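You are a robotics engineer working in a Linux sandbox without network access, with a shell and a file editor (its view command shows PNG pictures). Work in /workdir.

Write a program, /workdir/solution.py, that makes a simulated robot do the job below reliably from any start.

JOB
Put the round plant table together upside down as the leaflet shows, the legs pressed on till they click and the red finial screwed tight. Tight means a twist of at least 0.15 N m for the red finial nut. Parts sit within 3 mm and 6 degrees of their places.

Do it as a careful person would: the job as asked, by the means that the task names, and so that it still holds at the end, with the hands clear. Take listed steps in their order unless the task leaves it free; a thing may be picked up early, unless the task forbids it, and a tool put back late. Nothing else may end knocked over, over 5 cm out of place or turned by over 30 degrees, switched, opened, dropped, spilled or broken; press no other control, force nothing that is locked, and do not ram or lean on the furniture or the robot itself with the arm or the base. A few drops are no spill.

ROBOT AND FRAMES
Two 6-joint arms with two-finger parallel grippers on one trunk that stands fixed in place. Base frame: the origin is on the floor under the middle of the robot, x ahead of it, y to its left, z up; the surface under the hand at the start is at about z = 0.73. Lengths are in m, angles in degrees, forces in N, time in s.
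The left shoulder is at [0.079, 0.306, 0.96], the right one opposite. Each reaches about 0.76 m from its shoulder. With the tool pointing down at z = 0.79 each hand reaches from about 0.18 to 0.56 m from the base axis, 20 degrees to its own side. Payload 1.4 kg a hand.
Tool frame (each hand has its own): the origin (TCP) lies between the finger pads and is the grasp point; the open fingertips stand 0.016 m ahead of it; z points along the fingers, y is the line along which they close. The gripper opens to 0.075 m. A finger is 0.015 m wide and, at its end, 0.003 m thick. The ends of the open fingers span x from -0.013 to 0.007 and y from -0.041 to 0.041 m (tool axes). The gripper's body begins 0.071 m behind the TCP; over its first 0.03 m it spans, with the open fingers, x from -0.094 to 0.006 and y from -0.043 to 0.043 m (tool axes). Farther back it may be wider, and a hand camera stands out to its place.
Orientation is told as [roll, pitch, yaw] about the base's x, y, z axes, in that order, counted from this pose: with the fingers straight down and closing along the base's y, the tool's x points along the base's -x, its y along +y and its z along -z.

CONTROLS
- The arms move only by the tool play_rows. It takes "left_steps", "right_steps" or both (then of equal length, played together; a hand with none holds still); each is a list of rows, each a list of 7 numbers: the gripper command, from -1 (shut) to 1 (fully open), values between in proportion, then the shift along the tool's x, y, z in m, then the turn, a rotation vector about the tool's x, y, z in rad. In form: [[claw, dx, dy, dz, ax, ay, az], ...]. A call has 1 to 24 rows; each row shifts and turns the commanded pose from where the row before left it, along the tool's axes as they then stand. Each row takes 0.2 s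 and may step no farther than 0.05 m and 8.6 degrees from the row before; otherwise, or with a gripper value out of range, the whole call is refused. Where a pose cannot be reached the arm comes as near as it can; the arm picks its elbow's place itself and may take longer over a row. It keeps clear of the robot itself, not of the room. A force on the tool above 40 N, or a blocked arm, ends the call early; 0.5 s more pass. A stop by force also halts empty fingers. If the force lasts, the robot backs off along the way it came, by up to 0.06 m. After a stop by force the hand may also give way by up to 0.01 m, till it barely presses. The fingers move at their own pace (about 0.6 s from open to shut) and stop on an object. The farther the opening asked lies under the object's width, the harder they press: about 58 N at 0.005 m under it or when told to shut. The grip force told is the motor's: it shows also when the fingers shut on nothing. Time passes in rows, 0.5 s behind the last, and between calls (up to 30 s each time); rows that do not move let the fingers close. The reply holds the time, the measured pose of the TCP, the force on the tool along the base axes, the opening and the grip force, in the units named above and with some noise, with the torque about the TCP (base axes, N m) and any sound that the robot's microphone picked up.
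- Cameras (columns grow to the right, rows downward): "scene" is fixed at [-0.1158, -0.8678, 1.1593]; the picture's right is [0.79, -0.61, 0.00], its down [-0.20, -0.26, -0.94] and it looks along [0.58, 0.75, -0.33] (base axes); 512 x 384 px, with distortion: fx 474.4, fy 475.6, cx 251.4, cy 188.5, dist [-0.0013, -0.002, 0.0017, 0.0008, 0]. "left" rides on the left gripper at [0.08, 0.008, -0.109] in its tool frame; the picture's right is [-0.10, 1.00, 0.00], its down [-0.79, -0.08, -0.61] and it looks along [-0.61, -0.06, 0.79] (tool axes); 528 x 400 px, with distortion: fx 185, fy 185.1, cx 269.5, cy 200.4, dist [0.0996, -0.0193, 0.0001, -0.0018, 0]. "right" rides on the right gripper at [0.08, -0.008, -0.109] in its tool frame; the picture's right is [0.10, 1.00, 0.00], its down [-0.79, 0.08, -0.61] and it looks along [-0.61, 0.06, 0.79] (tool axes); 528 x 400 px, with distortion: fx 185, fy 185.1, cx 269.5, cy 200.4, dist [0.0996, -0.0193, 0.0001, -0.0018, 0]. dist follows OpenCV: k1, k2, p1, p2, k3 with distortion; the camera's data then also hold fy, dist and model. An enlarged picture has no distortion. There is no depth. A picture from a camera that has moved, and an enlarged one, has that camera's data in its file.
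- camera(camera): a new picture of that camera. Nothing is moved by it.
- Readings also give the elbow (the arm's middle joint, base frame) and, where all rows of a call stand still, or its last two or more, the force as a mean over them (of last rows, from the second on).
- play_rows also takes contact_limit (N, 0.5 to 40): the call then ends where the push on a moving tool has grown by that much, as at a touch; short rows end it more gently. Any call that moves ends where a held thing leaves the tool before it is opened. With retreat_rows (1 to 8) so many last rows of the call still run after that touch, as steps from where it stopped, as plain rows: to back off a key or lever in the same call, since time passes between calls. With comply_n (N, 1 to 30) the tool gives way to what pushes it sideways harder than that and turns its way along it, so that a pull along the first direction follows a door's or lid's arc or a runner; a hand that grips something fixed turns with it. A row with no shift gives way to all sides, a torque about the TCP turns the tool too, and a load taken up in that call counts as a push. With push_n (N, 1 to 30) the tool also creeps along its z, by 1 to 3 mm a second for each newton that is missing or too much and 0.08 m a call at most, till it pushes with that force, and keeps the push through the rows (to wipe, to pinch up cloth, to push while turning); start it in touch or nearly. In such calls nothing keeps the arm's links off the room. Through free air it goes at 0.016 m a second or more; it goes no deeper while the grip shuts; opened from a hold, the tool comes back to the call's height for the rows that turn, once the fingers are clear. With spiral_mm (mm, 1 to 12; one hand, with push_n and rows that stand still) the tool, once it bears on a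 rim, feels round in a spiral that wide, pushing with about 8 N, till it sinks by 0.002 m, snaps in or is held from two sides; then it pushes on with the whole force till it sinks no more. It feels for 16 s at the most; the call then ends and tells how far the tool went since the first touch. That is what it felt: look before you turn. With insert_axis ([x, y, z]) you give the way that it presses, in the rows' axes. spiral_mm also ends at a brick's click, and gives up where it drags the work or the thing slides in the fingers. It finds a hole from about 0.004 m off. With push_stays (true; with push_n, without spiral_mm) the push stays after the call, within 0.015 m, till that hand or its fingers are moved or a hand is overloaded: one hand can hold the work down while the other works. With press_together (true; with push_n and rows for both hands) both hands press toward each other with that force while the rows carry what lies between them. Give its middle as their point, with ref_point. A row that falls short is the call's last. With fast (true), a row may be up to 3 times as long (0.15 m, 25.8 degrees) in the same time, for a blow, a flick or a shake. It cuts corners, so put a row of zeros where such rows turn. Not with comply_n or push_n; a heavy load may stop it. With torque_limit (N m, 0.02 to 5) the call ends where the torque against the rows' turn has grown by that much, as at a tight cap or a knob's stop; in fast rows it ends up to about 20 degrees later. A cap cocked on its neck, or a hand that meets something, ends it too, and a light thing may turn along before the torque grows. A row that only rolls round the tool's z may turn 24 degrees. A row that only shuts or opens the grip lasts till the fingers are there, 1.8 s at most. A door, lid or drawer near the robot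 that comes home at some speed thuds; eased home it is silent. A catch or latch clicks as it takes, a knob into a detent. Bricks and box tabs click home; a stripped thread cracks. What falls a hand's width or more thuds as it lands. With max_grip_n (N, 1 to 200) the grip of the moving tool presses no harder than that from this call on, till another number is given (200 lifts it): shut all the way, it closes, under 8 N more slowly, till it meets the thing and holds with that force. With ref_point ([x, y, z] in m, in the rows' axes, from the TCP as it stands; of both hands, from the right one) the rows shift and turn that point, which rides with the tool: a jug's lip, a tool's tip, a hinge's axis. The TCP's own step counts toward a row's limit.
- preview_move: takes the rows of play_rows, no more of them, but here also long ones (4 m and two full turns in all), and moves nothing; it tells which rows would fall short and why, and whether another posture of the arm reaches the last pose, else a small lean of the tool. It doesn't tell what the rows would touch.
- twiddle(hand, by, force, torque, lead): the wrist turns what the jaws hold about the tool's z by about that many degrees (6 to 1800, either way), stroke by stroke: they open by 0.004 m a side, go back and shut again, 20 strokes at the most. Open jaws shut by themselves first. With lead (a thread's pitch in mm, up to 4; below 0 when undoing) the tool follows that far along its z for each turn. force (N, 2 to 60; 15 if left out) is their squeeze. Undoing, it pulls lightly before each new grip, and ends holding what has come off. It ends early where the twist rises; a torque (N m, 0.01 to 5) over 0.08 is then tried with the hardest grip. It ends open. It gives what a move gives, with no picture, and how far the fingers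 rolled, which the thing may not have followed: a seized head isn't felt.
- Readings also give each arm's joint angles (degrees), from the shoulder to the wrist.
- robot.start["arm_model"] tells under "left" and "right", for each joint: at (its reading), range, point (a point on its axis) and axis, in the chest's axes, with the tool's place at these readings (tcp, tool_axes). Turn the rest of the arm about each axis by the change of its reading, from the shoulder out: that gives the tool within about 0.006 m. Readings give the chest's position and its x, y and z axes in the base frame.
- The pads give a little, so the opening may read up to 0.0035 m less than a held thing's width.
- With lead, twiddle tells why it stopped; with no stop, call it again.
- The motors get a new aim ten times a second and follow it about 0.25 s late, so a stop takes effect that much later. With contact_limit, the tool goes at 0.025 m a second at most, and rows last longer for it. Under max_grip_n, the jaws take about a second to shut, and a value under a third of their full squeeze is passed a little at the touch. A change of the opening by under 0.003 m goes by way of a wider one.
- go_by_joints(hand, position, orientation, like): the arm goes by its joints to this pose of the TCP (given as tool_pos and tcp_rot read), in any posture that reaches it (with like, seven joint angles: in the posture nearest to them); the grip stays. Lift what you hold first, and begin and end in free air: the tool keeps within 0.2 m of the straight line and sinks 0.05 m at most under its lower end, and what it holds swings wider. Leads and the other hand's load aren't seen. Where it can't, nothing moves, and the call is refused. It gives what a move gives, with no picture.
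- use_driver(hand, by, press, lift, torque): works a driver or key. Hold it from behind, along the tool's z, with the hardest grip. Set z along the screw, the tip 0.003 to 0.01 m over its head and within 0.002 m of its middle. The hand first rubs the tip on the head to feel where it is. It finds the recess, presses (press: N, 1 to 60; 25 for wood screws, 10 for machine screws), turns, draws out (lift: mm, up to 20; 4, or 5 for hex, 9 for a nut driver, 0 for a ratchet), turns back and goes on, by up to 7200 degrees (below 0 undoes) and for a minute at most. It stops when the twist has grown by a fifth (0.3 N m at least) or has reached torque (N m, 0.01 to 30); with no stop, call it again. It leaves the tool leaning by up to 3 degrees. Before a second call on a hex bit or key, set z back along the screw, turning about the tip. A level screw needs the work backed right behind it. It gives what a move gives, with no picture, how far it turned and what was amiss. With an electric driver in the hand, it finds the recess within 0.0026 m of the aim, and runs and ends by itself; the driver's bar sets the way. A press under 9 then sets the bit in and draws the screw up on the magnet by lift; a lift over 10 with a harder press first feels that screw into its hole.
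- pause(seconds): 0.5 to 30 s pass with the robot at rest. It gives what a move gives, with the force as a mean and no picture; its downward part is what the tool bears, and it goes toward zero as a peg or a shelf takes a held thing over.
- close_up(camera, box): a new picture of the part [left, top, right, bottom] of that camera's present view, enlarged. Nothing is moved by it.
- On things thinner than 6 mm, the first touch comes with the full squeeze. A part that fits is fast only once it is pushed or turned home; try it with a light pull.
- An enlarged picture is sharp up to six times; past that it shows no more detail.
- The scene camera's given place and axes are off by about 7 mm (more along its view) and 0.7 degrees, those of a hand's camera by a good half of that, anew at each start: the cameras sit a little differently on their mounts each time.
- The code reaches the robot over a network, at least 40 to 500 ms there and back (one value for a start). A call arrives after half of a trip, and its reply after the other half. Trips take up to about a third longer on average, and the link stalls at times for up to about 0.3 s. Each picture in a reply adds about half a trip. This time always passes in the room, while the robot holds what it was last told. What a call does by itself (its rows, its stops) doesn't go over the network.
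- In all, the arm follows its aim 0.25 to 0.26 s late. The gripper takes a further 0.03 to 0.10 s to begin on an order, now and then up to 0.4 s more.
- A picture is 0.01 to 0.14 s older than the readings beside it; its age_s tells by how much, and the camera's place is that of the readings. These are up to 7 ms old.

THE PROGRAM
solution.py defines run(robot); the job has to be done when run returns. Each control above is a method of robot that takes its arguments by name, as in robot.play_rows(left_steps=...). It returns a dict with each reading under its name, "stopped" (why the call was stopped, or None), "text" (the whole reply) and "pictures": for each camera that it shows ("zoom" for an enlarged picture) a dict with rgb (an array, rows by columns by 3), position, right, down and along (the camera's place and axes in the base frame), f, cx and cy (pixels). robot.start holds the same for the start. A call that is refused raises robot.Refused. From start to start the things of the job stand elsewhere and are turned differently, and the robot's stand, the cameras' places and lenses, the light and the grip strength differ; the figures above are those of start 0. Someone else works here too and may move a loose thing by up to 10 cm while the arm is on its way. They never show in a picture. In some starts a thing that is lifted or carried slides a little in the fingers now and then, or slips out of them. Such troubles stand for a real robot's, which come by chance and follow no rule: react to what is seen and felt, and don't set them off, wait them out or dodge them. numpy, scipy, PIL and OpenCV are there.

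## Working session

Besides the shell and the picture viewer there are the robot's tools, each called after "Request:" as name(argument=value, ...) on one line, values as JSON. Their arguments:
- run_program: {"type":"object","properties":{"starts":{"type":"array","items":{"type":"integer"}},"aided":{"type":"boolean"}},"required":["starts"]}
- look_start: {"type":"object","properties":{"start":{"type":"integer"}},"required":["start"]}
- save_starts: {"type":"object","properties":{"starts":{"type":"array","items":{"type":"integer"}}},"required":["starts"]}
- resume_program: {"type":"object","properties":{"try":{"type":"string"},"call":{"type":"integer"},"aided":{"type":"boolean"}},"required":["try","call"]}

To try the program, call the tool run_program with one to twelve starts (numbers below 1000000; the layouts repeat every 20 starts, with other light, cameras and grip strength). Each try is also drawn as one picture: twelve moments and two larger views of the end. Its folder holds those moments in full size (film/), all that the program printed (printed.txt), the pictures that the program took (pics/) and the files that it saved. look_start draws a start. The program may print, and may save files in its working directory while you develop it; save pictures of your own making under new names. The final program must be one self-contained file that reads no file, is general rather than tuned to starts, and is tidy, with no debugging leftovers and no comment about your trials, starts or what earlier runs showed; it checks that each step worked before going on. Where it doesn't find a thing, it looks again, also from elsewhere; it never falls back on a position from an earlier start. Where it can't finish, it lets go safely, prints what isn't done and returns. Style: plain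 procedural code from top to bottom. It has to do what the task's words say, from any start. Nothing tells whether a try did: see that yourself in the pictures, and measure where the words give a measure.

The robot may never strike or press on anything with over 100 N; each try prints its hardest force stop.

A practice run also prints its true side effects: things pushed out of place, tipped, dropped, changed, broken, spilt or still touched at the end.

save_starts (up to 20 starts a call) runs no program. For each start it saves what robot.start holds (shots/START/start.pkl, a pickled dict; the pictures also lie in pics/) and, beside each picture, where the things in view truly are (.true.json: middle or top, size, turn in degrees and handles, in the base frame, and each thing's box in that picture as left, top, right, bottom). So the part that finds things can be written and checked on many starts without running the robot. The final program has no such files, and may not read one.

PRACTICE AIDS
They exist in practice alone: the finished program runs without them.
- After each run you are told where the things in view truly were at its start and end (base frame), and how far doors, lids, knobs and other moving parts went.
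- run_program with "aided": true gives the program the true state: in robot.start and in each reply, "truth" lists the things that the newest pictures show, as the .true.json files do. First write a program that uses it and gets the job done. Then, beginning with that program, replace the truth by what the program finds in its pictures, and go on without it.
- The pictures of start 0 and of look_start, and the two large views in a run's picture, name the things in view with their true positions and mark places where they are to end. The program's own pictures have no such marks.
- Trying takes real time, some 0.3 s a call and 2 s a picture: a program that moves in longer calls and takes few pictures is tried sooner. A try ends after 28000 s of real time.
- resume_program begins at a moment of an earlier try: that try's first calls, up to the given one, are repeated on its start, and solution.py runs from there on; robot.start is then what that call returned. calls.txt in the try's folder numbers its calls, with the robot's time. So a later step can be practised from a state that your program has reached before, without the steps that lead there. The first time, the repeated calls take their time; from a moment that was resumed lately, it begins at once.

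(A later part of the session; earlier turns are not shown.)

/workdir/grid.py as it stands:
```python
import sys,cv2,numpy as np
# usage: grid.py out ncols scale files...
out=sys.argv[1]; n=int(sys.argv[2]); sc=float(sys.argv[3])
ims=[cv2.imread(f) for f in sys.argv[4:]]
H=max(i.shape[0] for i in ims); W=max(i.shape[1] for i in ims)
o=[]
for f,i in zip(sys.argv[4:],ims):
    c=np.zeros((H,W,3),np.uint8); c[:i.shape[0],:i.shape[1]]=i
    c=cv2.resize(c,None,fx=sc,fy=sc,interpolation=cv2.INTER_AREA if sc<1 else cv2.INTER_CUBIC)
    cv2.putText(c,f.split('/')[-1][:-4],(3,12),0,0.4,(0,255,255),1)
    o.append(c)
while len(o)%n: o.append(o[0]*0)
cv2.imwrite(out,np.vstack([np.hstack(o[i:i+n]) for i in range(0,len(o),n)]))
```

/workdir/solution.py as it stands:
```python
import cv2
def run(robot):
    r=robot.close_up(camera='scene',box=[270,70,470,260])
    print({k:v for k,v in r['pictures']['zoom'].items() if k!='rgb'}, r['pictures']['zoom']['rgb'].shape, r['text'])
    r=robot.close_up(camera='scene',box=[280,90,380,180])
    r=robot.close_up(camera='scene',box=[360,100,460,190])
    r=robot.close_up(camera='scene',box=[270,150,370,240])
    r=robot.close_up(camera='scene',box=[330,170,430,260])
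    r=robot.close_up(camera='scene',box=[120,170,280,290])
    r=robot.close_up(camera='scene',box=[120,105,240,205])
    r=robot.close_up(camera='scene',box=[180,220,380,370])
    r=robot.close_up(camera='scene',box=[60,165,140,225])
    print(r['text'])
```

View /workdir/v/m.png

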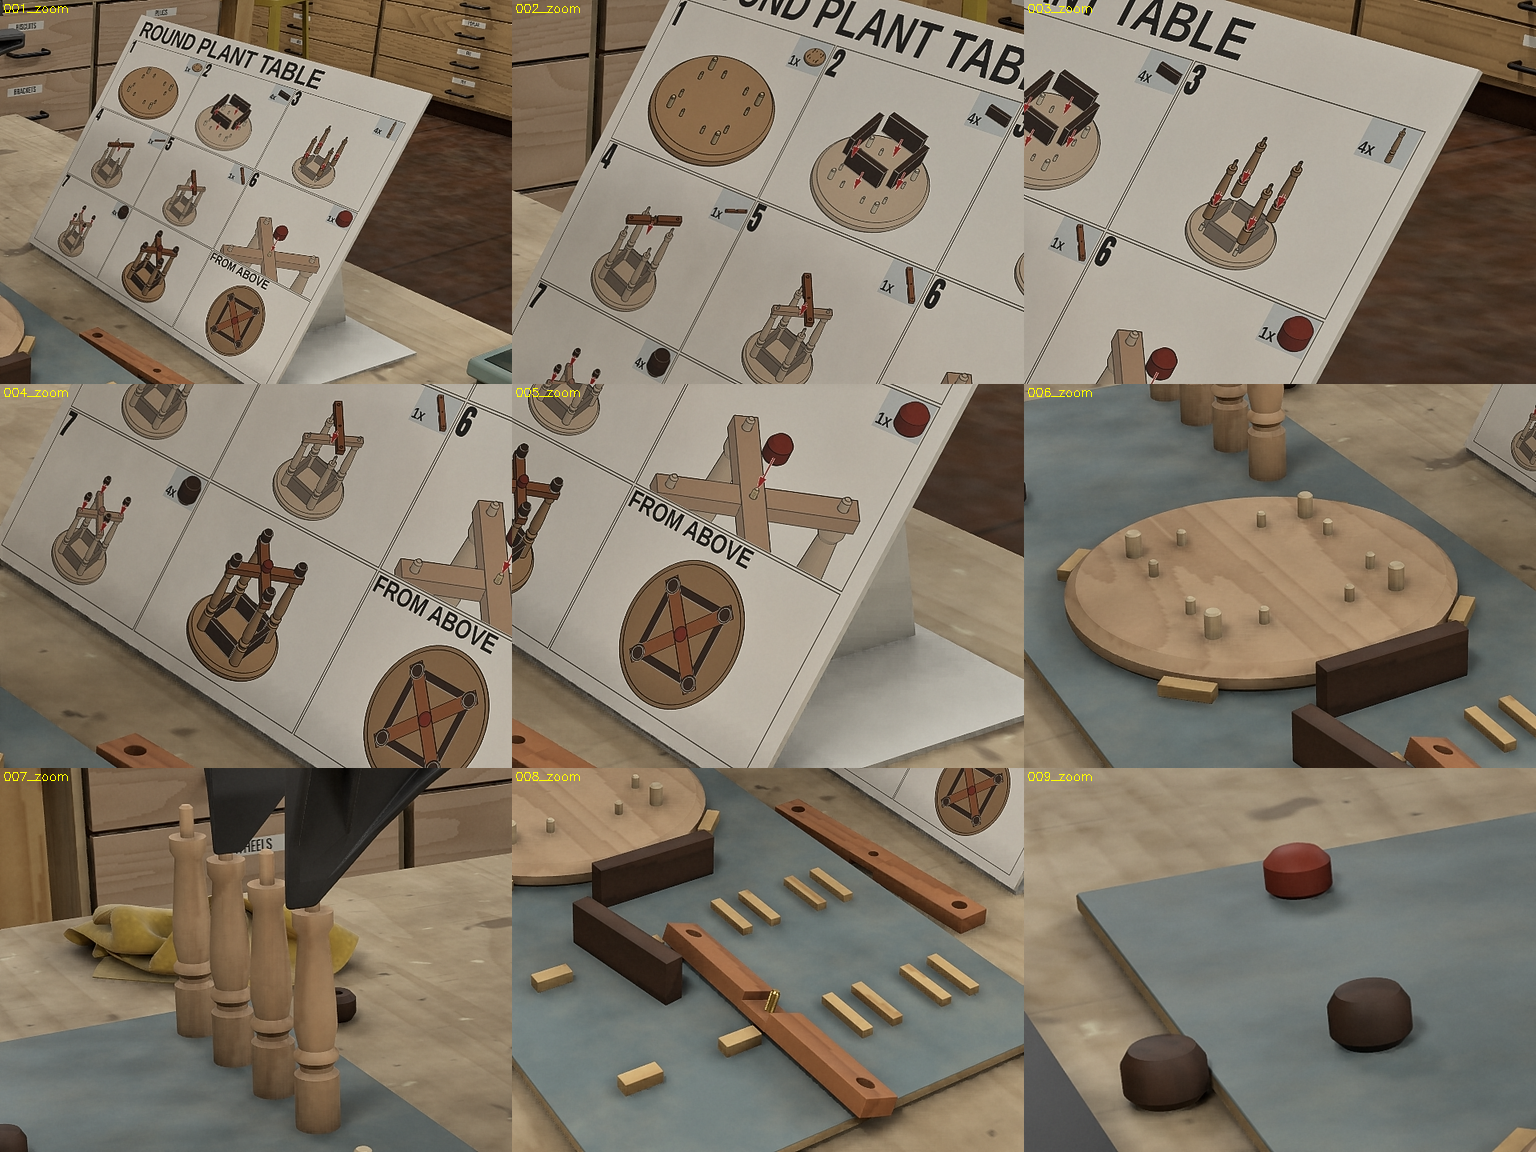

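```bash
cd /workdir; cat > kin.py <<'E'
import numpy as np, pickle
from scipy.spatial.transform import Rotation as Rot
def rv(v): return Rot.from_rotvec(v).as_matrix()
DOWN=np.diag([-1.,1,-1])
def rpy(a): return Rot.from_euler('xyz',a,degrees=True).as_matrix()@DOWN
J=[0,1,3,4,5,6]
def model(start,h):
    m=start['arm_model'][h]; C=np.array(start['chest axes']).T; c=np.array(start['chest position'])
    ax=np.array(m['axis'])[J]@C.T; ax/=np.linalg.norm(ax,axis=1)[:,None]
    return dict(at=np.radians(np.array(m['at'])[J]),rng=np.radians(np.array(m['range'])[J]),pt=np.array(m['point'])[J]@C.T+c,ax=ax,tcp=C@m['tcp']+c,R=Rot.from_matrix(C@np.array(m['tool_axes']).T).as_matrix())
def fk(m,q,jac=False):
    R=np.eye(3);t=np.zeros(3);A=[];P=[]
    for i in range(6):
        A.append(R@m['ax'][i]);P.append(R@m['pt'][i]+t)
        Ri=rv(m['ax'][i]*(q[i]-m['at'][i]))
        t=t+R@(m['pt'][i]-Ri@m['pt'][i]);R=R@Ri
    p=R@m['tcp']+t;R=R@m['R']
    if jac:
        A=np.array(A);P=np.array(P)
        return p,R,np.vstack([np.cross(A,p-P).T,A.T]),A,P
    return p,R
def ik(m,p,R,q=None,lim=True):
    q=m['at'].copy() if q is None else q.copy()
    for it in range(60):
        p0,R0,Jm,_,_=fk(m,q,True)
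        e=np.r_[p-p0,0.2*Rot.from_matrix(R@R0.T).as_rotvec()]
        if np.linalg.norm(e)<1e-5: break
        Jm[3:]*=0.2
        dq=np.linalg.solve(Jm.T@Jm+1e-4*np.eye(6),Jm.T@e)
        q=q+dq*min(1,0.4/np.abs(dq).max())
        if lim:q=np.clip(q,m['rng'][:,0],m['rng'][:,1])
    return q,np.linalg.norm(e)
E
cat > t1.py <<'E'
from kin import *
np.set_printoptions(precision=4,suppress=True,linewidth=200)
d=pickle.load(open('shots/0/start.pkl','rb'))
for h in ['left','right']:
    m=model(d,h)
    print(m['R'],rpy(d[h+'_tcp_rot']))
    p,R,Jm,A,P=fk(m,np.radians([0,0,90,0,90,0]),True)
    print(p,R,A,P,sep='\n')
m=model(d,'right')
for tilt in [-30,0,15,30,45,60,90]:
  print('tilt',tilt)
  for z in [0.745,0.8,0.9,0.95,1.0,1.05,1.1]:
    ok=[r for r in np.arange(0.06,0.8,0.02) if ik(m,np.array([0.06+r,-0.3,z]),rpy([0,-tilt,0]))[1]<1e-3]
    print('  ',z,(round(min(ok),2),round(max(ok),2)) if ok else None,end='')
  print()
E
python3 t1.py
```

```text
[[-0.9999 -0.0031 -0.0103]
 [-0.0032  0.9999  0.0148]
 [ 0.0103  0.0149 -0.9998]] [[-0.9999 -0.0033 -0.0105]
 [-0.0035  0.9999  0.0157]
 [ 0.0105  0.0157 -0.9998]]
[0.5656 0.2998 1.2402]
[[ 0.      0.0003  1.    ]
 [ 0.0001  1.     -0.0003]
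 [-1.      0.0001  0.    ]]
[[ 0.      0.     -1.    ]
 [ 0.0004  1.      0.    ]
 [ 0.0004  1.      0.    ]
 [ 0.0004  1.      0.    ]
 [-0.0001  0.      1.    ]
 [-1.      0.0003 -0.0001]]
[[0.0602 0.3    0.9193]
 [0.0802 0.3    0.9602]
 [0.0802 0.3    1.2242]
 [0.3252 0.2998 1.2842]
 [0.3992 0.2998 1.3237]
 [0.4345 0.2998 1.2843]]
[[-1.     -0.0007  0.0097]
 [-0.0006  1.      0.0091]
 [-0.0098  0.009  -0.9999]] [[-0.9999 -0.0001  0.0105]
 [-0.      1.      0.0087]
 [-0.0105  0.0087 -0.9999]]
[ 0.5652 -0.3003  1.2403]
[[ 0.0002  0.0005  1.    ]
 [-0.0001  1.     -0.0005]
 [-1.     -0.0001  0.0002]]
[[ 0.      0.      1.    ]
 [ 0.0005  1.      0.    ]
 [ 0.0005  1.     -0.    ]
 [ 0.0005  1.      0.    ]
 [ 0.0001 -0.     -1.    ]
 [ 1.     -0.0005  0.0001]]
[[ 0.06   -0.3     0.9193]
 [ 0.08   -0.3001  0.9602]
 [ 0.0799 -0.3     1.2242]
 [ 0.3249 -0.3001  1.2842]
 [ 0.3989 -0.3002  1.3238]
 [ 0.4342 -0.3002  1.2842]]
tilt -30
   0.745 (np.float64(0.06), np.float64(0.36))   0.8 (np.float64(0.06), np.float64(0.34))   0.9 (np.float64(0.06), np.float64(0.26))   0.95 (np.float64(0.06), np.float64(0.16))   1.0 None   1.05 None   1.1 None
tilt 0
   0.745 (np.float64(0.06), np.float64(0.48))   0.8 (np.float64(0.06), np.float64(0.48))   0.9 (np.float64(0.06), np.float64(0.44))   0.95 (np.float64(0.06), np.float64(0.4))   1.0 (np.float64(0.1), np.float64(0.34))   1.05 None   1.1 None
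tilt 15
   0.745 (np.float64(0.12), np.float64(0.54))   0.8 (np.float64(0.06), np.float64(0.54))   0.9 (np.float64(0.06), np.float64(0.52))   0.95 (np.float64(0.06), np.float64(0.5))   1.0 (np.float64(0.08), np.float64(0.46))   1.05 (np.float64(0.12), np.float64(0.4))   1.1 None
tilt 30
   0.745 (np.float64(0.2), np.float64(0.6))   0.8 (np.float64(0.16), np.float64(0.6))   0.9 (np.float64(0.06), np.float64(0.58))   0.95 (np.float64(0.06), np.float64(0.56))   1.0 (np.float64(0.06), np.float64(0.54))   1.05 (np.float64(0.08), np.float64(0.5))   1.1 (np.float64(0.12), np.float64(0.46))
tilt 45
   0.745 (np.float64(0.26), np.float64(0.66))   0.8 (np.float64(0.24), np.float64(0.66))   0.9 (np.float64(0.12), np.float64(0.64))   0.95 (np.float64(0.08), np.float64(0.64))   1.0 (np.float64(0.06), np.float64(0.6))   1.05 (np.float64(0.06), np.float64(0.58))   1.1 (np.float64(0.08), np.float64(0.54))
tilt 60
   0.745 (np.float64(0.34), np.float64(0.72))   0.8 (np.float64(0.3), np.float64(0.72))   0.9 (np.float64(0.18), np.float64(0.7))   0.95 (np.float64(0.16), np.float64(0.7))   1.0 (np.float64(0.12), np.float64(0.68))   1.05 (np.float64(0.06), np.float64(0.66))   1.1 (np.float64(0.06), np.float64(0.62))
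tilt 90
   0.745 (np.float64(0.6), np.float64(0.74))   0.8 (np.float64(0.56), np.float64(0.76))   0.9 (np.float64(0.48), np.float64(0.76))   0.95 (np.float64(0.34), np.float64(0.76))   1.0 (np.float64(0.24), np.float64(0.76))   1.05 (np.float64(0.22), np.float64(0.76))   1.1 (np.float64(0.18), np.float64(0.74))
```

```bash
cd /workdir; cat > e1.py <<'E'
import time, os
LOG=[]
def run(robot):
    def call(n,**k):
        t=time.time(); r=getattr(robot,n)(**k); LOG.append((n,k,r,time.time()-t)); return r
    h='right'
    r=robot.start
    st=dict(p=np.array(r[h+'_tool_pos']),R=rpy(r[h+'_tcp_rot']))
    def show(tag,r):
        print(tag,r['clock'],np.round((np.array(r[h+'_tool_pos'])-st['p'])*1000,1),np.round(np.degrees(Rot.from_matrix(rpy(r[h+'_tcp_rot'])@st['R'].T).as_rotvec()),1),r[h+'_wrist_force'],r['stopped'],round(LOG[-1][3],2))
    def go(p,R,g=1,step=0.03):
        p=np.array(p,float)
        w=Rot.from_matrix(st['R'].T@R).as_rotvec()
        n=max(1,int(np.ceil(max(np.linalg.norm(p-st['p'])/step,np.linalg.norm(w)/0.12))))
        rows=[];Rc=st['R']
        for i in range(n):
            rows.append([g,*(Rc.T@(p-st['p'])/n),*(w/n)]);Rc=Rc@rv(w/n)
        r=call('play_rows',**{h+'_steps':rows}); st['p']=p;st['R']=R
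        show('go',r); return r
    for i in range(3): r=go(st['p'],st['R'])
    print(r['text']); print(r.keys(), r['pictures'].keys())
    go([0.40,-0.10,0.90],rpy([0,0,30]))
    r=call('camera',camera=h); print(r['text'],r.keys())
    for d in [(1,0,0)]*6+[(-1,0,0)]*10+[(0,1,0)]*6+[(0,-1,0)]*10+[(0,0,-1)]*6+[(0,0,1)]*10:
        go(st['p']+np.array(d)*0.002,st['R'])
    go([0.43,-0.08,0.84],rpy([0,0,30]))
    r=call('camera',camera=h)
    r=call('close_up',camera=h,box=[140,50,400,250]);print(r['text'],LOG[-1][3])
    r=call('close_up',camera='scene',box=[120,60,340,290])
    go(st['p'],st['R'],-1)
    r=call('close_up',camera=h,box=[140,120,400,320]);print(r['text'],LOG[-1][3])
    r=call('pause',seconds=1);print(r['text'])
    r=call('preview_move',right_steps=[[1,-0.3,0,0,0,0,0]]);print(r['text'])
    pickle.dump((robot.start,LOG),open('log.pkl','wb'))
E
cat kin.py e1.py > solution.py
```

```text
(no output)
```

Request:
run_program(starts=[1], aided=true)

```text
start 1: the program ran to its end; ended at 46 s after 61 calls; force stops 0; side effects: none; picture: runs/004_start1/film.png
truly, at the start (base frame, m): walnut apron rail middle [0.351, -0.31, 0.754], turned -79.0 degrees; walnut bun foot middle [0.31, 0.12, 0.749], turned -29.0 degrees; walnut apron rail middle [0.416, -0.232, 0.754], turned -179.0 degrees; walnut bun foot middle [0.593, 0.262, 0.74], turned -18.0 degrees; walnut apron rail middle [0.212, -0.33, 0.745], turned -142.0 degrees; walnut bun foot middle [0.199, 0.0, 0.74], turned 145.0 degrees; walnut apron rail middle [0.548, -0.519, 0.745], turned 53.0 degrees; walnut bun foot middle [0.241, 0.127, 0.74], turned -46.0 degrees; stretcher with the stud middle [0.397, -0.401, 0.752], turned -89.0 degrees; stretcher with the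 middle hole middle [0.574, -0.276, 0.736], turned 94.0 degrees; turned table leg middle [0.49, 0.265, 0.817], turned -90.0 degrees; turned table leg middle [0.49, 0.203, 0.817], turned -90.0 degrees; turned table leg middle [0.49, 0.141, 0.817], turned -90.0 degrees; turned table leg middle [0.49, 0.079, 0.817], turned -90.0 degrees; red finial nut middle [0.33, 0.271, 0.748], turned 28.0 degrees; round plant table top middle [0.405, -0.09, 0.755], turned -90.0 degrees
truly, at the end (base frame, m): walnut apron rail middle [0.351, -0.31, 0.754], turned -79.0 degrees; walnut bun foot middle [0.31, 0.12, 0.749], turned -29.0 degrees; walnut apron rail middle [0.416, -0.232, 0.754], turned -179.0 degrees; walnut bun foot middle [0.593, 0.262, 0.74], turned -18.0 degrees; walnut apron rail middle [0.212, -0.33, 0.745], turned -142.0 degrees; walnut apron rail middle [0.548, -0.519, 0.745], turned 53.0 degrees; walnut bun foot middle [0.241, 0.127, 0.74], turned -46.0 degrees; stretcher with the stud middle [0.397, -0.401, 0.752], turned -89.0 degrees; stretcher with the middle hole middle [0.574, -0.276, 0.736], turned 94.0 degrees; turned table leg middle [0.49, 0.265, 0.817], turned -90.0 degrees; turned table leg middle [0.49, 0.203, 0.817], turned -90.0 degrees; turned table leg middle [0.49, 0.141, 0.817], turned -90.0 degrees; turned table leg middle [0.49, 0.079, 0.817], turned -90.0 degrees; red finial nut middle [0.33, 0.271, 0.748], turned 28.0 degrees; round plant table top middle [0.405, -0.09, 0.755], turned -90.0 degrees; plant table parts board middle [0.405, -0.09, 0.74], turned -90.0 degrees
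7.9 [-3.8  2.3 -4.2] [-0.2  1.2 -0.1] [3.9, 3.2, 0.3] None 1.05
go 28.6 [-2.5  2.  -4.6] [-0.2  1.2 -0.1] [2.9, 2.7, 1.4] None 0.57
go 29.4 [-3.3  2.1 -5.7] [-0.2  1.2 -0.1] [5.6, 3.9, 0.4] None 0.56
go 30.1 [-3.3  2.2 -4. ] [-0.3  1.2 -0.1] [3.3, 1.5, -0.7] None 0.5
go 30.9 [-3.1  2.4 -3.1] [-0.2  1.1 -0.1] [3.1, 2.2, -0.3] None 0.52
go 31.7 [-3.2  2.2 -3.3] [-0.2  1.1 -0.1] [4.1, 3.9, 0.0] None 0.51
go 32.4 [-2.7  2.  -3.4] [-0.1  0.9 -0.1] [1.9, 2.3, 0.1] None 0.63
go 33.2 [-2.8  1.9 -2.3] [-0.1  0.9 -0.1] [1.3, 1.9, 1.2] None 1.03
go 34.0 [-2.6  1.7 -2. ] [-0.   0.8 -0.1] [1.8, 1.0, 0.6] None 0.65
go 34.7 [-2.7  1.6 -3.8] [-0.1  0.9 -0.1] [1.9, 1.6, 0.1] None 0.52
go 35.5 [-2.8  1.4 -5.6] [-0.1  0.9 -0.1] [0.4, 1.3, -0.3] None 0.53
go 36.2 [-3.   1.4 -7.6] [-0.1  0.9 -0.1] [-0.3, 0.1, -1.3] None 0.52
go 37.0 [-2.6  1.7 -8.6] [-0.   0.8 -0.1] [-0.9, -1.1, -0.8] None 0.58
go 37.8 [-2.9  1.7 -9.3] [-0.1  0.9 -0.1] [0.7, 0.9, -2.0] None 0.57
go 38.5 [-2.7  1.7 -9.9] [-0.1  0.9 -0.1] [-1.3, 0.2, -1.5] None 1.14
go 39.3 [-2.6  1.6 -9.5] [-0.1  0.9 -0.1] [0.3, -0.1, -2.5] None 0.74
go 40.1 [-3.2  1.3 -9.5] [-0.1  0.9 -0.1] [-3.0, -1.2, -1.7] None 0.59
go 40.8 [-2.9  1.2 -9.3] [-0.1  0.9 -0.1] [0.4, -0.5, -2.1] None 0.63
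go 41.6 [-1.4  2.3 -7.8] [ 0.1  0.6 -0.1] [0.0, -0.2, -2.1] None 0.59
go 42.8 [-5.1 -3.4  6.1] [0.1 0.5 0.1] [-5.1, -3.0, 1.0] None 0.78
2.08 times; it has an f, cx and cy of its own 0.9117569923400879
go 44.2 [-3.3 -2.1  6.8] [0.3 0.3 0.1] [-3.8, -2.4, 0.7] None 0.87
2.05 times; it has an f, cx and cy of its own 0.715095043182373
clock: 45.8
left_tool_pos: [0.2951, 0.4051, 0.9565]
left_tcp_rot: [0.9, 0.9, 0.2]
left_wrist_force: [0.5, 0.8, 0.3]
left_mean force: [-0.2, -0.11, -0.14]
left_ft_torque: [-0.03, -0.02, -0.01]
left_opening: 0.0751
left_grip_force: 0.1
left_joint angles: [-20.0, 6.5, 0.0, 103.3, 70.8, 91.2, -19.8]
left_elbow: [0.1071, 0.317, 1.2221]
right_tool_pos: [0.4268, -0.0821, 0.8468]
right_tcp_rot: [0.4, 0.0, 30.1]
right_wrist_force: [-3.5, -2.5, 0.0]
right_mean force: [-3.74, -2.53, -0.33]
right_ft_torque: [-0.02, 0.02, 0.01]
right_opening: 0.0
right_grip_force: 37.3
right_joint angles: [30.5, 50.0, 0.0, 63.5, 66.6, 89.6, 0.4]
right_elbow: [0.251, -0.1871, 1.13]
chest position: [0.0001, 0.0, 0.96]
chest axes: [[1.0, 0.0, 0.0], [0.0, 1.0, 0.0], [0.0, 0.0, 1.0]]
right hand would fall short: row 1 (row 1: joint 4 at its end (1 is at the shoulder); short by 0.252 m and 0.0 degrees; no clear posture reaches the last pose from here)
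```

```bash
cd /workdir; ls runs/004_start1 runs/004_start1/pics; grep -v "^left_\|^chest" runs/004_start1/printed.txt | head -52; python3 grid.py v/m.png 3 1 runs/004_start1/pics/0[0-9][1-9]*.png runs/004_start1/pics/0[1-9]0*.png
```

```text
runs/004_start1:
calls.txt
film
film.png
log.pkl
pics
printed.txt
solution.py

runs/004_start1/pics:
000_left.json
000_left.png
000_right.json
000_right.png
000_scene.json
000_scene.png
005_right.json
005_right.png
062_right.json
062_right.png
064_zoom.json
064_zoom.png
065_zoom.json
065_zoom.png
067_zoom.json
067_zoom.png
go 1.3 [0.2 0.  0. ] [ 0.  -0.1  0. ] [1.0, 0.8, 0.0] None 0.95
go 2.0 [0.2 0.  0. ] [ 0.  -0.1  0. ] [0.7, -0.6, 0.3] None 0.72
go 2.8 [0.2 0.  0. ] [ 0.  -0.1  0. ] [0.4, 0.0, 0.1] None 0.56
clock: 2.8
right_tool_pos: [0.3289, -0.2194, 1.0064]
right_tcp_rot: [0.8, -0.6, 0.1]
right_wrist_force: [0.4, 0.0, 0.1]
right_mean force: [-0.16, -0.26, 0.03]
right_ft_torque: [0.04, 0.0, 0.04]
right_opening: 0.0751
right_grip_force: 0.0
right_joint angles: [14.1, 10.7, 0.0, 86.8, 81.8, 89.3, 14.0]
right_elbow: [0.1271, -0.283, 1.2191]
right joints allow a turn about the tool's z of: [110.0, -140.0]
dict_keys(['stopped', 'text', 'clock', 'left_tool_pos', 'left_tcp_rot', 'left_wrist_force', 'left_mean force', 'left_ft_torque', 'left_opening', 'left_grip_force', 'left_joint angles', 'left_elbow', 'right_tool_pos', 'right_tcp_rot', 'right_wrist_force', 'right_mean force', 'right_ft_torque', 'right_opening', 'right_grip_force', 'right_joint angles', 'right_elbow', "right joints allow a turn about the tool's z of", 'chest position', 'chest axes', 'truth', 'pictures']) dict_keys([])
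go 4.7 [-3.2 -0.4  0.3] [ 0.2  0.5 -0.5] [1.5, 0.8, 0.6] None 1.69
taken dict_keys(['stopped', 'text', 'taken', 'truth', 'pictures'])
go 5.5 [-4.4 -0.5  0.5] [ 0.2  0.4 -0.5] [-3.6, -2.9, -1.1] None 0.82
go 6.3 [-3.5  1.   1.5] [ 0.5 -0.1 -0.4] [-3.5, -1.4, -0.7] None 1.04
go 7.1 [-1.9  2.3  1.5] [ 0.7 -0.4 -0.3] [-3.2, -2.5, -0.2] None 0.8
go 7.8 [-1.2  2.4  2.2] [ 0.8 -0.6 -0.2] [-5.6, -3.2, -1.8] None 0.71
go 8.6 [-1.5  3.5  1.9] [ 0.8 -0.7 -0.2] [-4.4, -1.8, -1.3] None 0.57
go 9.4 [-1.8  4.1  1.4] [ 0.8 -0.7 -0.2] [-4.2, -2.2, -0.5] None 0.65
go 10.1 [0.3 4.3 1.6] [ 0.9 -0.8 -0.2] [-0.9, 0.0, 0.3] None 0.65
go 10.9 [1.  3.9 0.6] [ 0.7 -0.5 -0.1] [2.3, 1.0, 0.6] None 0.82
go 11.7 [-0.3  1.9 -2.4] [ 0.3  0.2 -0.1] [4.5, 3.0, 1.4] None 1.17
go 12.4 [-1.5  0.9 -4.9] [-0.   0.8 -0.1] [3.1, 2.2, 0.0] None 0.73
go 13.3 [-1.5  0.8 -4.9] [-0.1  1.  -0. ] [5.9, 4.3, 0.8] None 0.75
go 14.1 [-2.5 -0.7 -4.9] [-0.2  1.2  0.1] [5.7, 3.3, 0.2] None 0.75
go 14.8 [-2.9 -1.1 -5.2] [-0.3  1.2  0.2] [3.8, 1.3, 0.2] None 0.75
go 15.6 [-2.1 -1.1 -4.9] [-0.3  1.2  0.2] [3.5, 1.6, 0.6] None 0.63
go 16.4 [-1.6 -1.8 -5.5] [-0.3  1.2  0.2] [4.4, 2.0, -0.1] None 0.65
go 17.1 [-1.6 -1.2 -4.4] [-0.3  1.2  0.3] [4.9, 2.2, -0.2] None 0.9
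go 17.9 [-2.9 -0.9 -4.6] [-0.3  1.2  0.3] [2.9, 0.5, -0.2] None 0.66
go 18.6 [-3.4 -2.1 -4.7] [-0.3  1.2  0.3] [-0.6, -0.1, -1.3] None 0.49
go 19.4 [-1.9 -0.9 -2.6] [0.  0.7 0.3] [1.9, 0.6, 0.2] None 0.58
go 20.2 [-1.4 -0.9 -1. ] [0.2 0.5 0.3] [-2.1, -2.5, -1.2] None 0.64
go 20.9 [-1.4 -1.5 -1. ] [0.2 0.4 0.2] [-3.4, -2.2, -1.5] None 0.65
go 21.7 [-0.8 -0.4  1.1] [ 0.5 -0.1  0.3] [-1.4, -1.0, -1.7] None 0.52
go 22.5 [-0.5  1.4  1.2] [ 0.5 -0.1  0.3] [-1.4, -1.8, 0.3] None 0.88
go 23.3 [0.  2.9 1.1] [ 0.5 -0.1  0.2] [0.6, 1.8, 0.1] None 0.49
go 24.0 [0.  3.6 0.7] [ 0.5 -0.1  0. ] [2.2, 1.3, 0.9] None 0.63
go 24.8 [-1.6  3.2 -1.4] [ 0.2  0.5 -0.1] [2.7, 0.9, 1.2] None 0.69
go 25.6 [-1.3  3.7 -1.7] [ 0.1  0.5 -0.1] [2.1, 1.8, 0.5] None 0.66
go 26.3 [-2.8  2.7 -4.3] [-0.2  1.1 -0.1] [2.3, 1.9, 0.6] None 0.71
go 27.1 [-3.8  3.5 -4.3] [-0.2  1.2 -0.1] [3.4, 2.1, 0.2] None 0.67
go 27.9 [-3.8  2.3 -4.2] [-0.2  1.2 -0.1] [3.9, 3.2, 0.3] None 1.05
go 28.6 [-2.5  2.  -4.6] [-0.2  1.2 -0.1] [2.9, 2.7, 1.4] None 0.57
go 29.4 [-3.3  2.1 -5.7] [-0.2  1.2 -0.1] [5.6, 3.9, 0.4] None 0.56
go 30.1 [-3.3  2.2 -4. ] [-0.3  1.2 -0.1] [3.3, 1.5, -0.7] None 0.5
go 30.9 [-3.1  2.4 -3.1] [-0.2  1.1 -0.1] [3.1, 2.2, -0.3] None 0.52
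go 31.7 [-3.2  2.2 -3.3] [-0.2  1.1 -0.1] [4.1, 3.9, 0.0] None 0.51[ WARN:0@0.041] global loadsave.cpp:275 findDecoder imread_('runs/004_start1/pics/0[1-9]0*.png'): can't open/read file: check file path/integrity
Traceback (most recent call last):
  File "/workdir/grid.py", line 5, in <module>
    H=max(i.shape[0] for i in ims); W=max(i.shape[1] for i in ims)
  File "/workdir/grid.py", line 5, in <genexpr>
    H=max(i.shape[0] for i in ims); W=max(i.shape[1] for i in ims)
          ^^^^^^^
AttributeError: 'NoneType' object has no attribute 'shape'
```

```bash
cd /workdir; python3 grid.py v/m.png 3 1 $(ls runs/004_start1/pics/*.png | tail -5)
```

```text
(no output)
```

View /workdir/v/m.png

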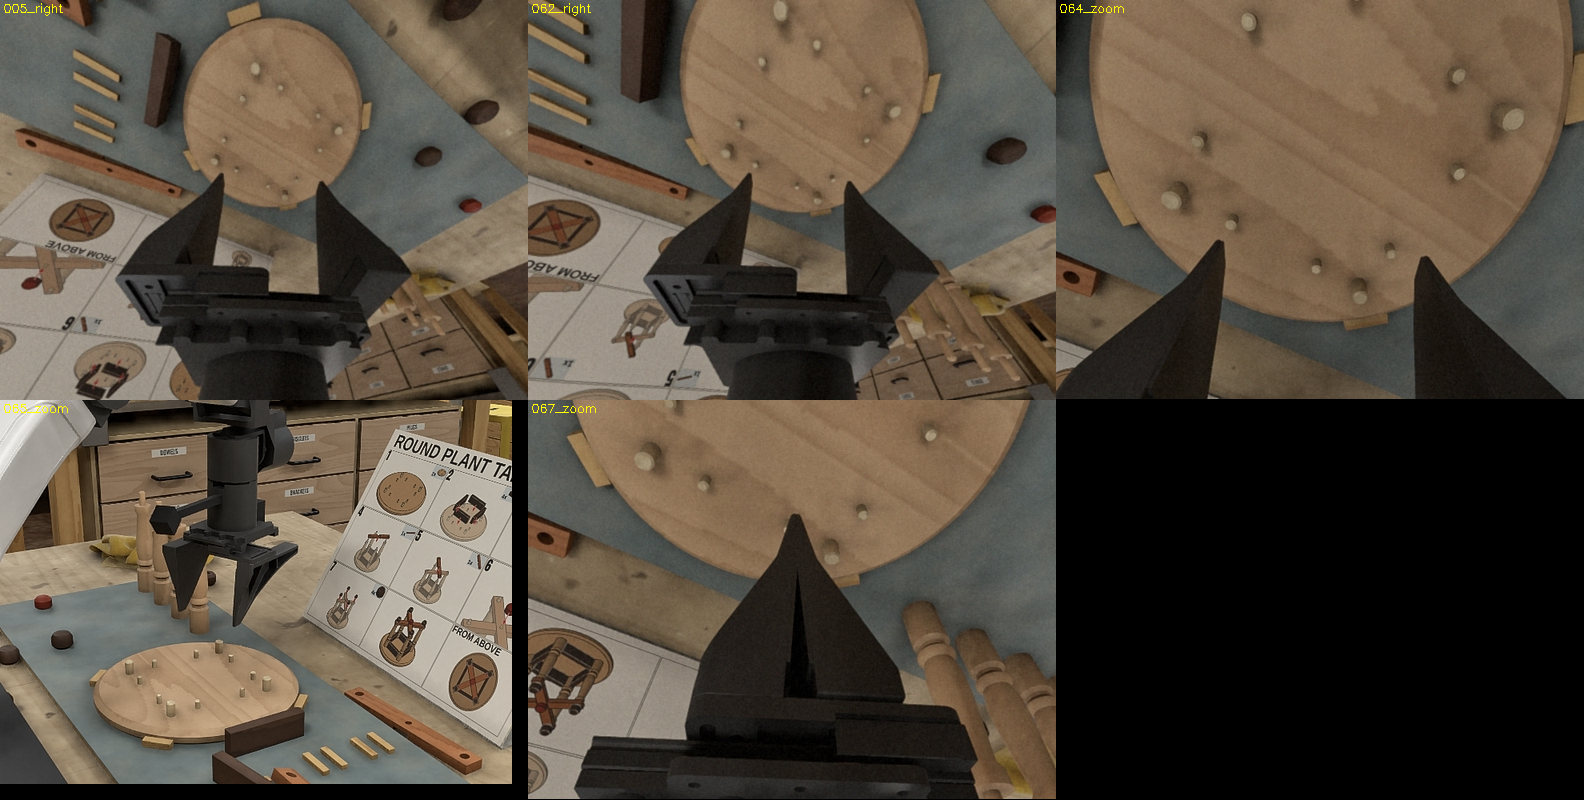

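```bash
cd /workdir; cat > e2.py <<'E'
import time, os
LOG=[]
def run(robot):
    def call(n,**k):
        t=time.time(); r=getattr(robot,n)(**k); LOG.append((n,k,r,time.time()-t)); return r
    t0=time.time()
    r=robot.start
    T=r['truth']; T=T['things'] if isinstance(T,dict) else T
    top=[t for t in T if t['name'].endswith('table top')][0]
    c=np.array(top['centre']); B=rv([0,0,np.radians(top['yaw']+90)])
    cam=r['pictures']['scene']
    def zoom(p,z):
        d=np.array(p)-cam['position']
        u=cam['cx']+cam['f']*(d@cam['right'])/(d@cam['along']); v=cam['cy']+cam['f']*(d@cam['down'])/(d@cam['along'])
        w,hh=256/z,192/z
        u=np.clip(u,w,512-w); v=np.clip(v,hh,384-hh)
        return call('close_up',camera='scene',box=[int(u-w),int(v-hh),int(u+w),int(v+hh)])
    S={h:dict(p=np.array(r[h+'_tool_pos']),R=rpy(r[h+'_tcp_rot']),m=model(r,h)) for h in ['left','right']}
    def go(h,p,R,g=1,step=0.04):
        st=S[h]
        p=np.array(p,float)
        w=Rot.from_matrix(st['R'].T@R).as_rotvec()
        n=max(1,int(np.ceil(max(np.linalg.norm(p-st['p'])/step,np.linalg.norm(w)/0.14))))
        rows=[];Rc=st['R']
        for i in range(n):
            rows.append([g,*(Rc.T@(p-st['p'])/n),*(w/n)]);Rc=Rc@rv(w/n)
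        rows.append([g,0,0,0,0,0,0])
        r=call('play_rows',**{h+'_steps':rows}); st['p']=p;st['R']=R
        r['cmd']=(h,p,R)
        if r['stopped']: print(r['stopped'])
        return r
    zoom(c,3.4)
    for o in [(0.05,-0.36,0),(-0.08,-0.3,0),(0.08,-0.2,0),(-0.1,0.36,0)]: zoom(c+B@o,3.5)
    zoom(c+B@[0.085,0.25,0.06],3.5)
    zoom(c+B@[0.085,0.169,0.02],6);zoom(c+B@[0.085,0.169,0.11],6)
    for t in T:
        if 'stretcher' in t['name'] or 'nut' in t['name'] or t.get('tilt',0)>80: zoom(t['centre'],6)
    rng=np.random.default_rng(0)
    for h in ['right','left']:
        m=S[h]['m']; home=(S[h]['p'],S[h]['R'])
        b=m['pt'][0]
        if np.linalg.norm((c-b)[:2])>0.65: continue
        n=0;tries=0
        while n<14 and tries<2000:
            tries+=1
            p=c+[rng.uniform(-0.13,0.03),rng.uniform(-0.25,0.06),rng.uniform(0.08,0.25)]
            if h=='left': p[2]=rng.uniform(0.95,1.02);p[1]+=0.2
            az=np.degrees(np.arctan2(p[1]-b[1],p[0]-b[0]))
            R=rv([0,0,np.radians(az)])@rv([np.radians(rng.uniform(-15,15)),-np.radians(rng.uniform(-20,30)),0])@rpy([0,0,rng.uniform(-50,50)])
            q,e=ik(m,p,R)
            d=c-(p+R@[0.08,0,-0.109]);d/=np.linalg.norm(d)
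            if e>1e-4 or abs(q[3])>1.48 or d@R@[-0.45,0,0.89]<0.8: continue
            go(h,p,R);call('camera',camera=h);n+=1
            if n in (5,):
                for s in (1,-1,1,-1):
                    go(h,*fk(m,q+s*0.04));go(h,p,R);call('camera',camera=h)
                call('close_up',camera=h,box=[0,0,528,400])
                zoom(p+[0,0,0.06],3)
        go(h,*home)
    print(time.strftime('%X',time.gmtime(t0)),time.time()-t0, [ (n,round(np.mean([l[3] for l in LOG if l[0]==n]),2)) for n in set(l[0] for l in LOG)])
    pickle.dump((robot.start,LOG),open('log.pkl','wb'))
E
cat kin.py e2.py > solution.py
```

```text
(no output)
```

Request:
run_program(starts=[1,5,7,13], aided=true)

```text
start 1: the program ran to its end; ended at 82 s after 105 calls; force stops 0; side effects: none; picture: runs/005_start1/film.png
truly, at the start (base frame, m): walnut apron rail middle [0.351, -0.31, 0.754], turned -79.0 degrees; walnut bun foot middle [0.31, 0.12, 0.749], turned -29.0 degrees; walnut apron rail middle [0.416, -0.232, 0.754], turned -179.0 degrees; walnut bun foot middle [0.593, 0.262, 0.74], turned -18.0 degrees; walnut apron rail middle [0.212, -0.33, 0.745], turned -142.0 degrees; walnut bun foot middle [0.199, 0.0, 0.74], turned 145.0 degrees; walnut apron rail middle [0.548, -0.519, 0.745], turned 53.0 degrees; walnut bun foot middle [0.241, 0.127, 0.74], turned -46.0 degrees; stretcher with the stud middle [0.397, -0.401, 0.752], turned -89.0 degrees; stretcher with the middle hole middle [0.574, -0.276, 0.736], turned 94.0 degrees; turned table leg middle [0.49, 0.265, 0.817], turned -90.0 degrees; turned table leg middle [0.49, 0.203, 0.817], turned -90.0 degrees; turned table leg middle [0.49, 0.141, 0.817], turned -90.0 degrees;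 turned table leg middle [0.49, 0.079, 0.817], turned -90.0 degrees; red finial nut middle [0.33, 0.271, 0.748], turned 28.0 degrees; round plant table top middle [0.405, -0.09, 0.755], turned -90.0 degrees
truly, at the end (base frame, m): walnut apron rail middle [0.351, -0.31, 0.754], turned -79.0 degrees; walnut bun foot middle [0.31, 0.12, 0.749], turned -29.0 degrees; walnut apron rail middle [0.416, -0.232, 0.754], turned -179.0 degrees; walnut bun foot middle [0.593, 0.262, 0.74], turned -18.0 degrees; walnut apron rail middle [0.212, -0.33, 0.745], turned -142.0 degrees; walnut bun foot middle [0.199, 0.0, 0.74], turned 145.0 degrees; walnut apron rail middle [0.548, -0.519, 0.745], turned 53.0 degrees; walnut bun foot middle [0.241, 0.127, 0.74], turned -46.0 degrees; stretcher with the stud middle [0.397, -0.401, 0.752], turned -89.0 degrees; stretcher with the middle hole middle [0.574, -0.276, 0.736], turned 94.0 degrees; turned table leg middle [0.49, 0.265, 0.817], turned -90.0 degrees; turned table leg middle [0.49, 0.203, 0.817], turned -90.0 degrees; turned table leg middle [0.49, 0.141, 0.817], turned -90.0 degrees; turned table leg middle [0.49, 0.079, 0.817], turned -90.0 degrees; red finial nut middle [0.33, 0.271, 0.748], turned 28.0 degrees; round plant table top middle [0.405, -0.09, 0.755], turned -90.0 degrees
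21:29:54 124.7638304233551 [('camera', np.float64(1.13)), ('play_rows', np.float64(1.41)), ('close_up', np.float64(0.82))]

start 5: the program ran to its end; ended at 117 s after 105 calls; force stops 0; side effects: none; picture: runs/005_start5/film.png
truly, at the start (base frame, m): walnut apron rail middle [0.316, -0.319, 0.736], turned -77.0 degrees; walnut bun foot middle [0.45, 0.151, 0.749], turned 176.0 degrees; walnut apron rail middle [0.625, -0.477, 0.754], turned 47.0 degrees; walnut bun foot middle [0.468, 0.353, 0.74], turned -105.0 degrees; walnut apron rail middle [0.682, -0.332, 0.736], turned 77.0 degrees; walnut bun foot middle [0.529, 0.117, 0.749], turned 118.0 degrees; walnut apron rail middle [0.517, -0.268, 0.754], turned -108.0 degrees; walnut bun foot middle [0.673, 0.018, 0.74], turned -103.0 degrees; stretcher with the stud middle [0.47, -0.355, 0.756], turned -90.0 degrees; stretcher with the middle hole middle [0.405, -0.355, 0.753], turned -90.0 degrees; turned table leg middle [0.59, 0.265, 0.817], turned -90.0 degrees; turned table leg middle [0.59, 0.203, 0.817], turned -90.0 degrees; turned table leg middle [0.59, 0.141, 0.817], turned -90.0 degrees; turned table leg middle [0.59, 0.079, 0.817], turned -90.0 degrees; red finial nut middle [0.318, 0.092, 0.739], turned 46.0 degrees; round plant table top middle [0.505, -0.09, 0.755], turned -90.0 degrees
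truly, at the end (base frame, m): walnut apron rail middle [0.316, -0.319, 0.736], turned -77.0 degrees; walnut bun foot middle [0.45, 0.151, 0.749], turned 176.0 degrees; walnut apron rail middle [0.625, -0.477, 0.754], turned 47.0 degrees; walnut bun foot middle [0.468, 0.353, 0.74], turned -105.0 degrees; walnut apron rail middle [0.682, -0.332, 0.736], turned 77.0 degrees; walnut bun foot middle [0.529, 0.117, 0.749], turned 118.0 degrees; walnut apron rail middle [0.517, -0.268, 0.754], turned -108.0 degrees; walnut bun foot middle [0.673, 0.018, 0.74], turned -103.0 degrees; stretcher with the stud middle [0.47, -0.355, 0.756], turned -90.0 degrees; stretcher with the middle hole middle [0.405, -0.355, 0.753], turned -90.0 degrees; turned table leg middle [0.59, 0.265, 0.817], turned -90.0 degrees; turned table leg middle [0.59, 0.203, 0.817], turned -90.0 degrees; turned table leg middle [0.59, 0.141, 0.817], turned -90.0 degrees; turned table leg middle [0.59, 0.079, 0.817], turned -90.0 degrees; red finial nut middle [0.318, 0.092, 0.739], turned 46.0 degrees; round plant table top middle [0.505, -0.09, 0.755], turned -90.0 degrees
21:29:55 146.831072807312 [('camera', np.float64(1.33)), ('close_up', np.float64(1.12)), ('play_rows', np.float64(1.58))]

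start 7: the program ran to its end; ended at 42 s after 62 calls; force stops 0; side effects: none; picture: runs/005_start7/film.png
truly, at the start (base frame, m): walnut apron rail middle [0.22, 0.208, 0.75], turned 20.0 degrees; walnut bun foot middle [0.216, 0.482, 0.74], turned 172.0 degrees; walnut apron rail middle [0.444, -0.047, 0.753], turned 127.0 degrees; walnut bun foot middle [0.573, 0.531, 0.74], turned 18.0 degrees; walnut apron rail middle [0.458, 0.197, 0.754], turned 164.0 degrees; walnut bun foot middle [0.223, 0.388, 0.74], turned 37.0 degrees; walnut apron rail middle [0.686, -0.001, 0.745], turned 126.0 degrees; walnut bun foot middle [0.572, 0.364, 0.74], turned 18.0 degrees; stretcher with the stud middle [0.37, 0.095, 0.756], turned -90.0 degrees; stretcher with the middle hole middle [0.305, 0.095, 0.753], turned -90.0 degrees; turned table leg middle [0.49, 0.715, 0.817], turned -90.0 degrees; turned table leg middle [0.49, 0.653, 0.817], turned -90.0 degrees; turned table leg middle [0.49, 0.591, 0.817], turned -90.0 degrees; turned table leg middle [0.49, 0.529, 0.817], turned -90.0 degrees; red finial nut middle [0.277, 0.62, 0.748], turned -27.0 degrees; round plant table top middle [0.405, 0.36, 0.755], turned -90.0 degrees
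truly, at the end (base frame, m): walnut apron rail middle [0.22, 0.208, 0.75], turned 20.0 degrees; walnut bun foot middle [0.216, 0.482, 0.74], turned 172.0 degrees; walnut apron rail middle [0.444, -0.047, 0.753], turned 127.0 degrees; walnut bun foot middle [0.573, 0.531, 0.74], turned 18.0 degrees; walnut apron rail middle [0.458, 0.197, 0.754], turned 164.0 degrees; walnut bun foot middle [0.223, 0.388, 0.74], turned 37.0 degrees; walnut apron rail middle [0.686, -0.001, 0.745], turned 126.0 degrees; walnut bun foot middle [0.572, 0.364, 0.74], turned 18.0 degrees; stretcher with the stud middle [0.37, 0.095, 0.756], turned -90.0 degrees; stretcher with the middle hole middle [0.305, 0.095, 0.753], turned -90.0 degrees; turned table leg middle [0.49, 0.715, 0.817], turned -90.0 degrees; turned table leg middle [0.49, 0.653, 0.817], turned -90.0 degrees; turned table leg middle [0.49, 0.591, 0.817], turned -90.0 degrees; turned table leg middle [0.49, 0.529, 0.817], turned -90.0 degrees; red finial nut middle [0.277, 0.62, 0.748], turned -27.0 degrees; round plant table top middle [0.405, 0.36, 0.755], turned -90.0 degrees
21:29:56 73.05454397201538 [('camera', np.float64(1.24)), ('close_up', np.float64(0.86)), ('play_rows', np.float64(1.4))]

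start 13: the program ran to its end; ended at 87 s after 104 calls; force stops 0; side effects: none; picture: runs/005_start13/film.png
truly, at the start (base frame, m): walnut apron rail middle [0.58, -0.214, 0.745], turned 81.0 degrees; walnut bun foot middle [0.548, 0.161, 0.749], turned -36.0 degrees; walnut apron rail middle [0.588, -0.427, 0.75], turned -19.0 degrees; walnut bun foot middle [0.572, 0.107, 0.74], turned 104.0 degrees; walnut apron rail middle [0.45, -0.295, 0.754], turned -90.0 degrees; walnut bun foot middle [0.275, 0.131, 0.749], turned 93.0 degrees; walnut apron rail middle [0.214, -0.343, 0.75], turned 27.0 degrees; walnut bun foot middle [0.412, -0.247, 0.749], turned -180.0 degrees; stretcher with the stud middle [0.39, -0.376, 0.753], turned -76.0 degrees; stretcher with the middle hole middle [0.315, -0.341, 0.753], turned -95.0 degrees; turned table leg middle [0.49, 0.265, 0.817], turned -90.0 degrees; turned table leg middle [0.49, 0.203, 0.817], turned -90.0 degrees; turned table leg middle [0.49, 0.141, 0.817], turned -90.0 degrees; turned table leg middle [0.49, 0.079, 0.817], turned -90.0 degrees; round plant table top middle [0.405, -0.09, 0.755], turned -90.0 degrees; plant table parts board middle [0.405, -0.09, 0.74], turned -90.0 degrees
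truly, at the end (base frame, m): walnut apron rail middle [0.58, -0.214, 0.745], turned 81.0 degrees; walnut bun foot middle [0.548, 0.161, 0.749], turned -36.0 degrees; walnut apron rail middle [0.588, -0.427, 0.75], turned -19.0 degrees; walnut bun foot middle [0.572, 0.107, 0.74], turned 104.0 degrees; walnut apron rail middle [0.45, -0.295, 0.754], turned -90.0 degrees; walnut bun foot middle [0.275, 0.131, 0.749], turned 93.0 degrees; walnut apron rail middle [0.214, -0.343, 0.75], turned 27.0 degrees; walnut bun foot middle [0.412, -0.247, 0.749], turned -180.0 degrees; stretcher with the stud middle [0.39, -0.376, 0.753], turned -76.0 degrees; stretcher with the middle hole middle [0.315, -0.341, 0.753], turned -95.0 degrees; turned table leg middle [0.49, 0.265, 0.817], turned -90.0 degrees; turned table leg middle [0.49, 0.203, 0.817], turned -90.0 degrees; turned table leg middle [0.49, 0.141, 0.817], turned -90.0 degrees; turned table leg middle [0.49, 0.079, 0.817], turned -90.0 degrees; red finial nut middle [0.543, 0.221, 0.748], turned -124.0 degrees; round plant table top middle [0.405, -0.09, 0.755], turned -90.0 degrees
21:29:55 125.04042029380798 [('play_rows', np.float64(1.39)), ('camera', np.float64(1.18)), ('close_up', np.float64(0.84))]
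```

```bash
df -h /workdir
```

```text
Filesystem      Size  Used Avail Use% Mounted on
/dev/vda        252G  1.6G   80G   2% /
```

```bash
cd /workdir; ls runs/005_start13/pics/*zoom.png runs/005_start7/pics/*zoom.png | tr '\n' ' '; python3 grid.py v/m.png 4 0.85 runs/005_start13/pics/*zoom.png; python3 - <<'E'
import json
for t in json.load(open('/workdir/shots/13/pics/000_scene.true.json'))['things']:
    if 'board' in t['name']: print(t)
E
```

```text
runs/005_start13/pics/001_zoom.png runs/005_start13/pics/002_zoom.png runs/005_start13/pics/003_zoom.png runs/005_start13/pics/004_zoom.png runs/005_start13/pics/005_zoom.png runs/005_start13/pics/006_zoom.png runs/005_start13/pics/007_zoom.png runs/005_start13/pics/008_zoom.png runs/005_start13/pics/009_zoom.png runs/005_start13/pics/010_zoom.png runs/005_start13/pics/011_zoom.png runs/005_start13/pics/012_zoom.png runs/005_start13/pics/013_zoom.png runs/005_start13/pics/014_zoom.png runs/005_start13/pics/015_zoom.png runs/005_start13/pics/016_zoom.png runs/005_start13/pics/017_zoom.png runs/005_start13/pics/018_zoom.png runs/005_start13/pics/044_zoom.png runs/005_start13/pics/045_zoom.png runs/005_start13/pics/094_zoom.png runs/005_start13/pics/095_zoom.png runs/005_start7/pics/001_zoom.png runs/005_start7/pics/002_zoom.png runs/005_start7/pics/003_zoom.png runs/005_start7/pics/004_zoom.png runs/005_start7/pics/005_zoom.png runs/005_start7/pics/006_zoom.png runs/005_start7/pics/007_zoom.png runs/005_start7/pics/008_zoom.png runs/005_start7/pics/009_zoom.png runs/005_start7/pics/010_zoom.png runs/005_start7/pics/011_zoom.png runs/005_start7/pics/012_zoom.png runs/005_start7/pics/013_zoom.png runs/005_start7/pics/014_zoom.png runs/005_start7/pics/015_zoom.png runs/005_start7/pics/016_zoom.png runs/005_start7/pics/017_zoom.png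 runs/005_start7/pics/018_zoom.png runs/005_start7/pics/019_zoom.png runs/005_start7/pics/046_zoom.png runs/005_start7/pics/047_zoom.png {'name': 'plant table parts board', 'centre': [0.405, -0.09, 0.74], 'size': [0.8, 0.3, 0.021], 'yaw': -90.0, 'tilt': 0, 'foot_top_z': [0.73, 0.751], 'box': [173, 124, 453, 338]}
```

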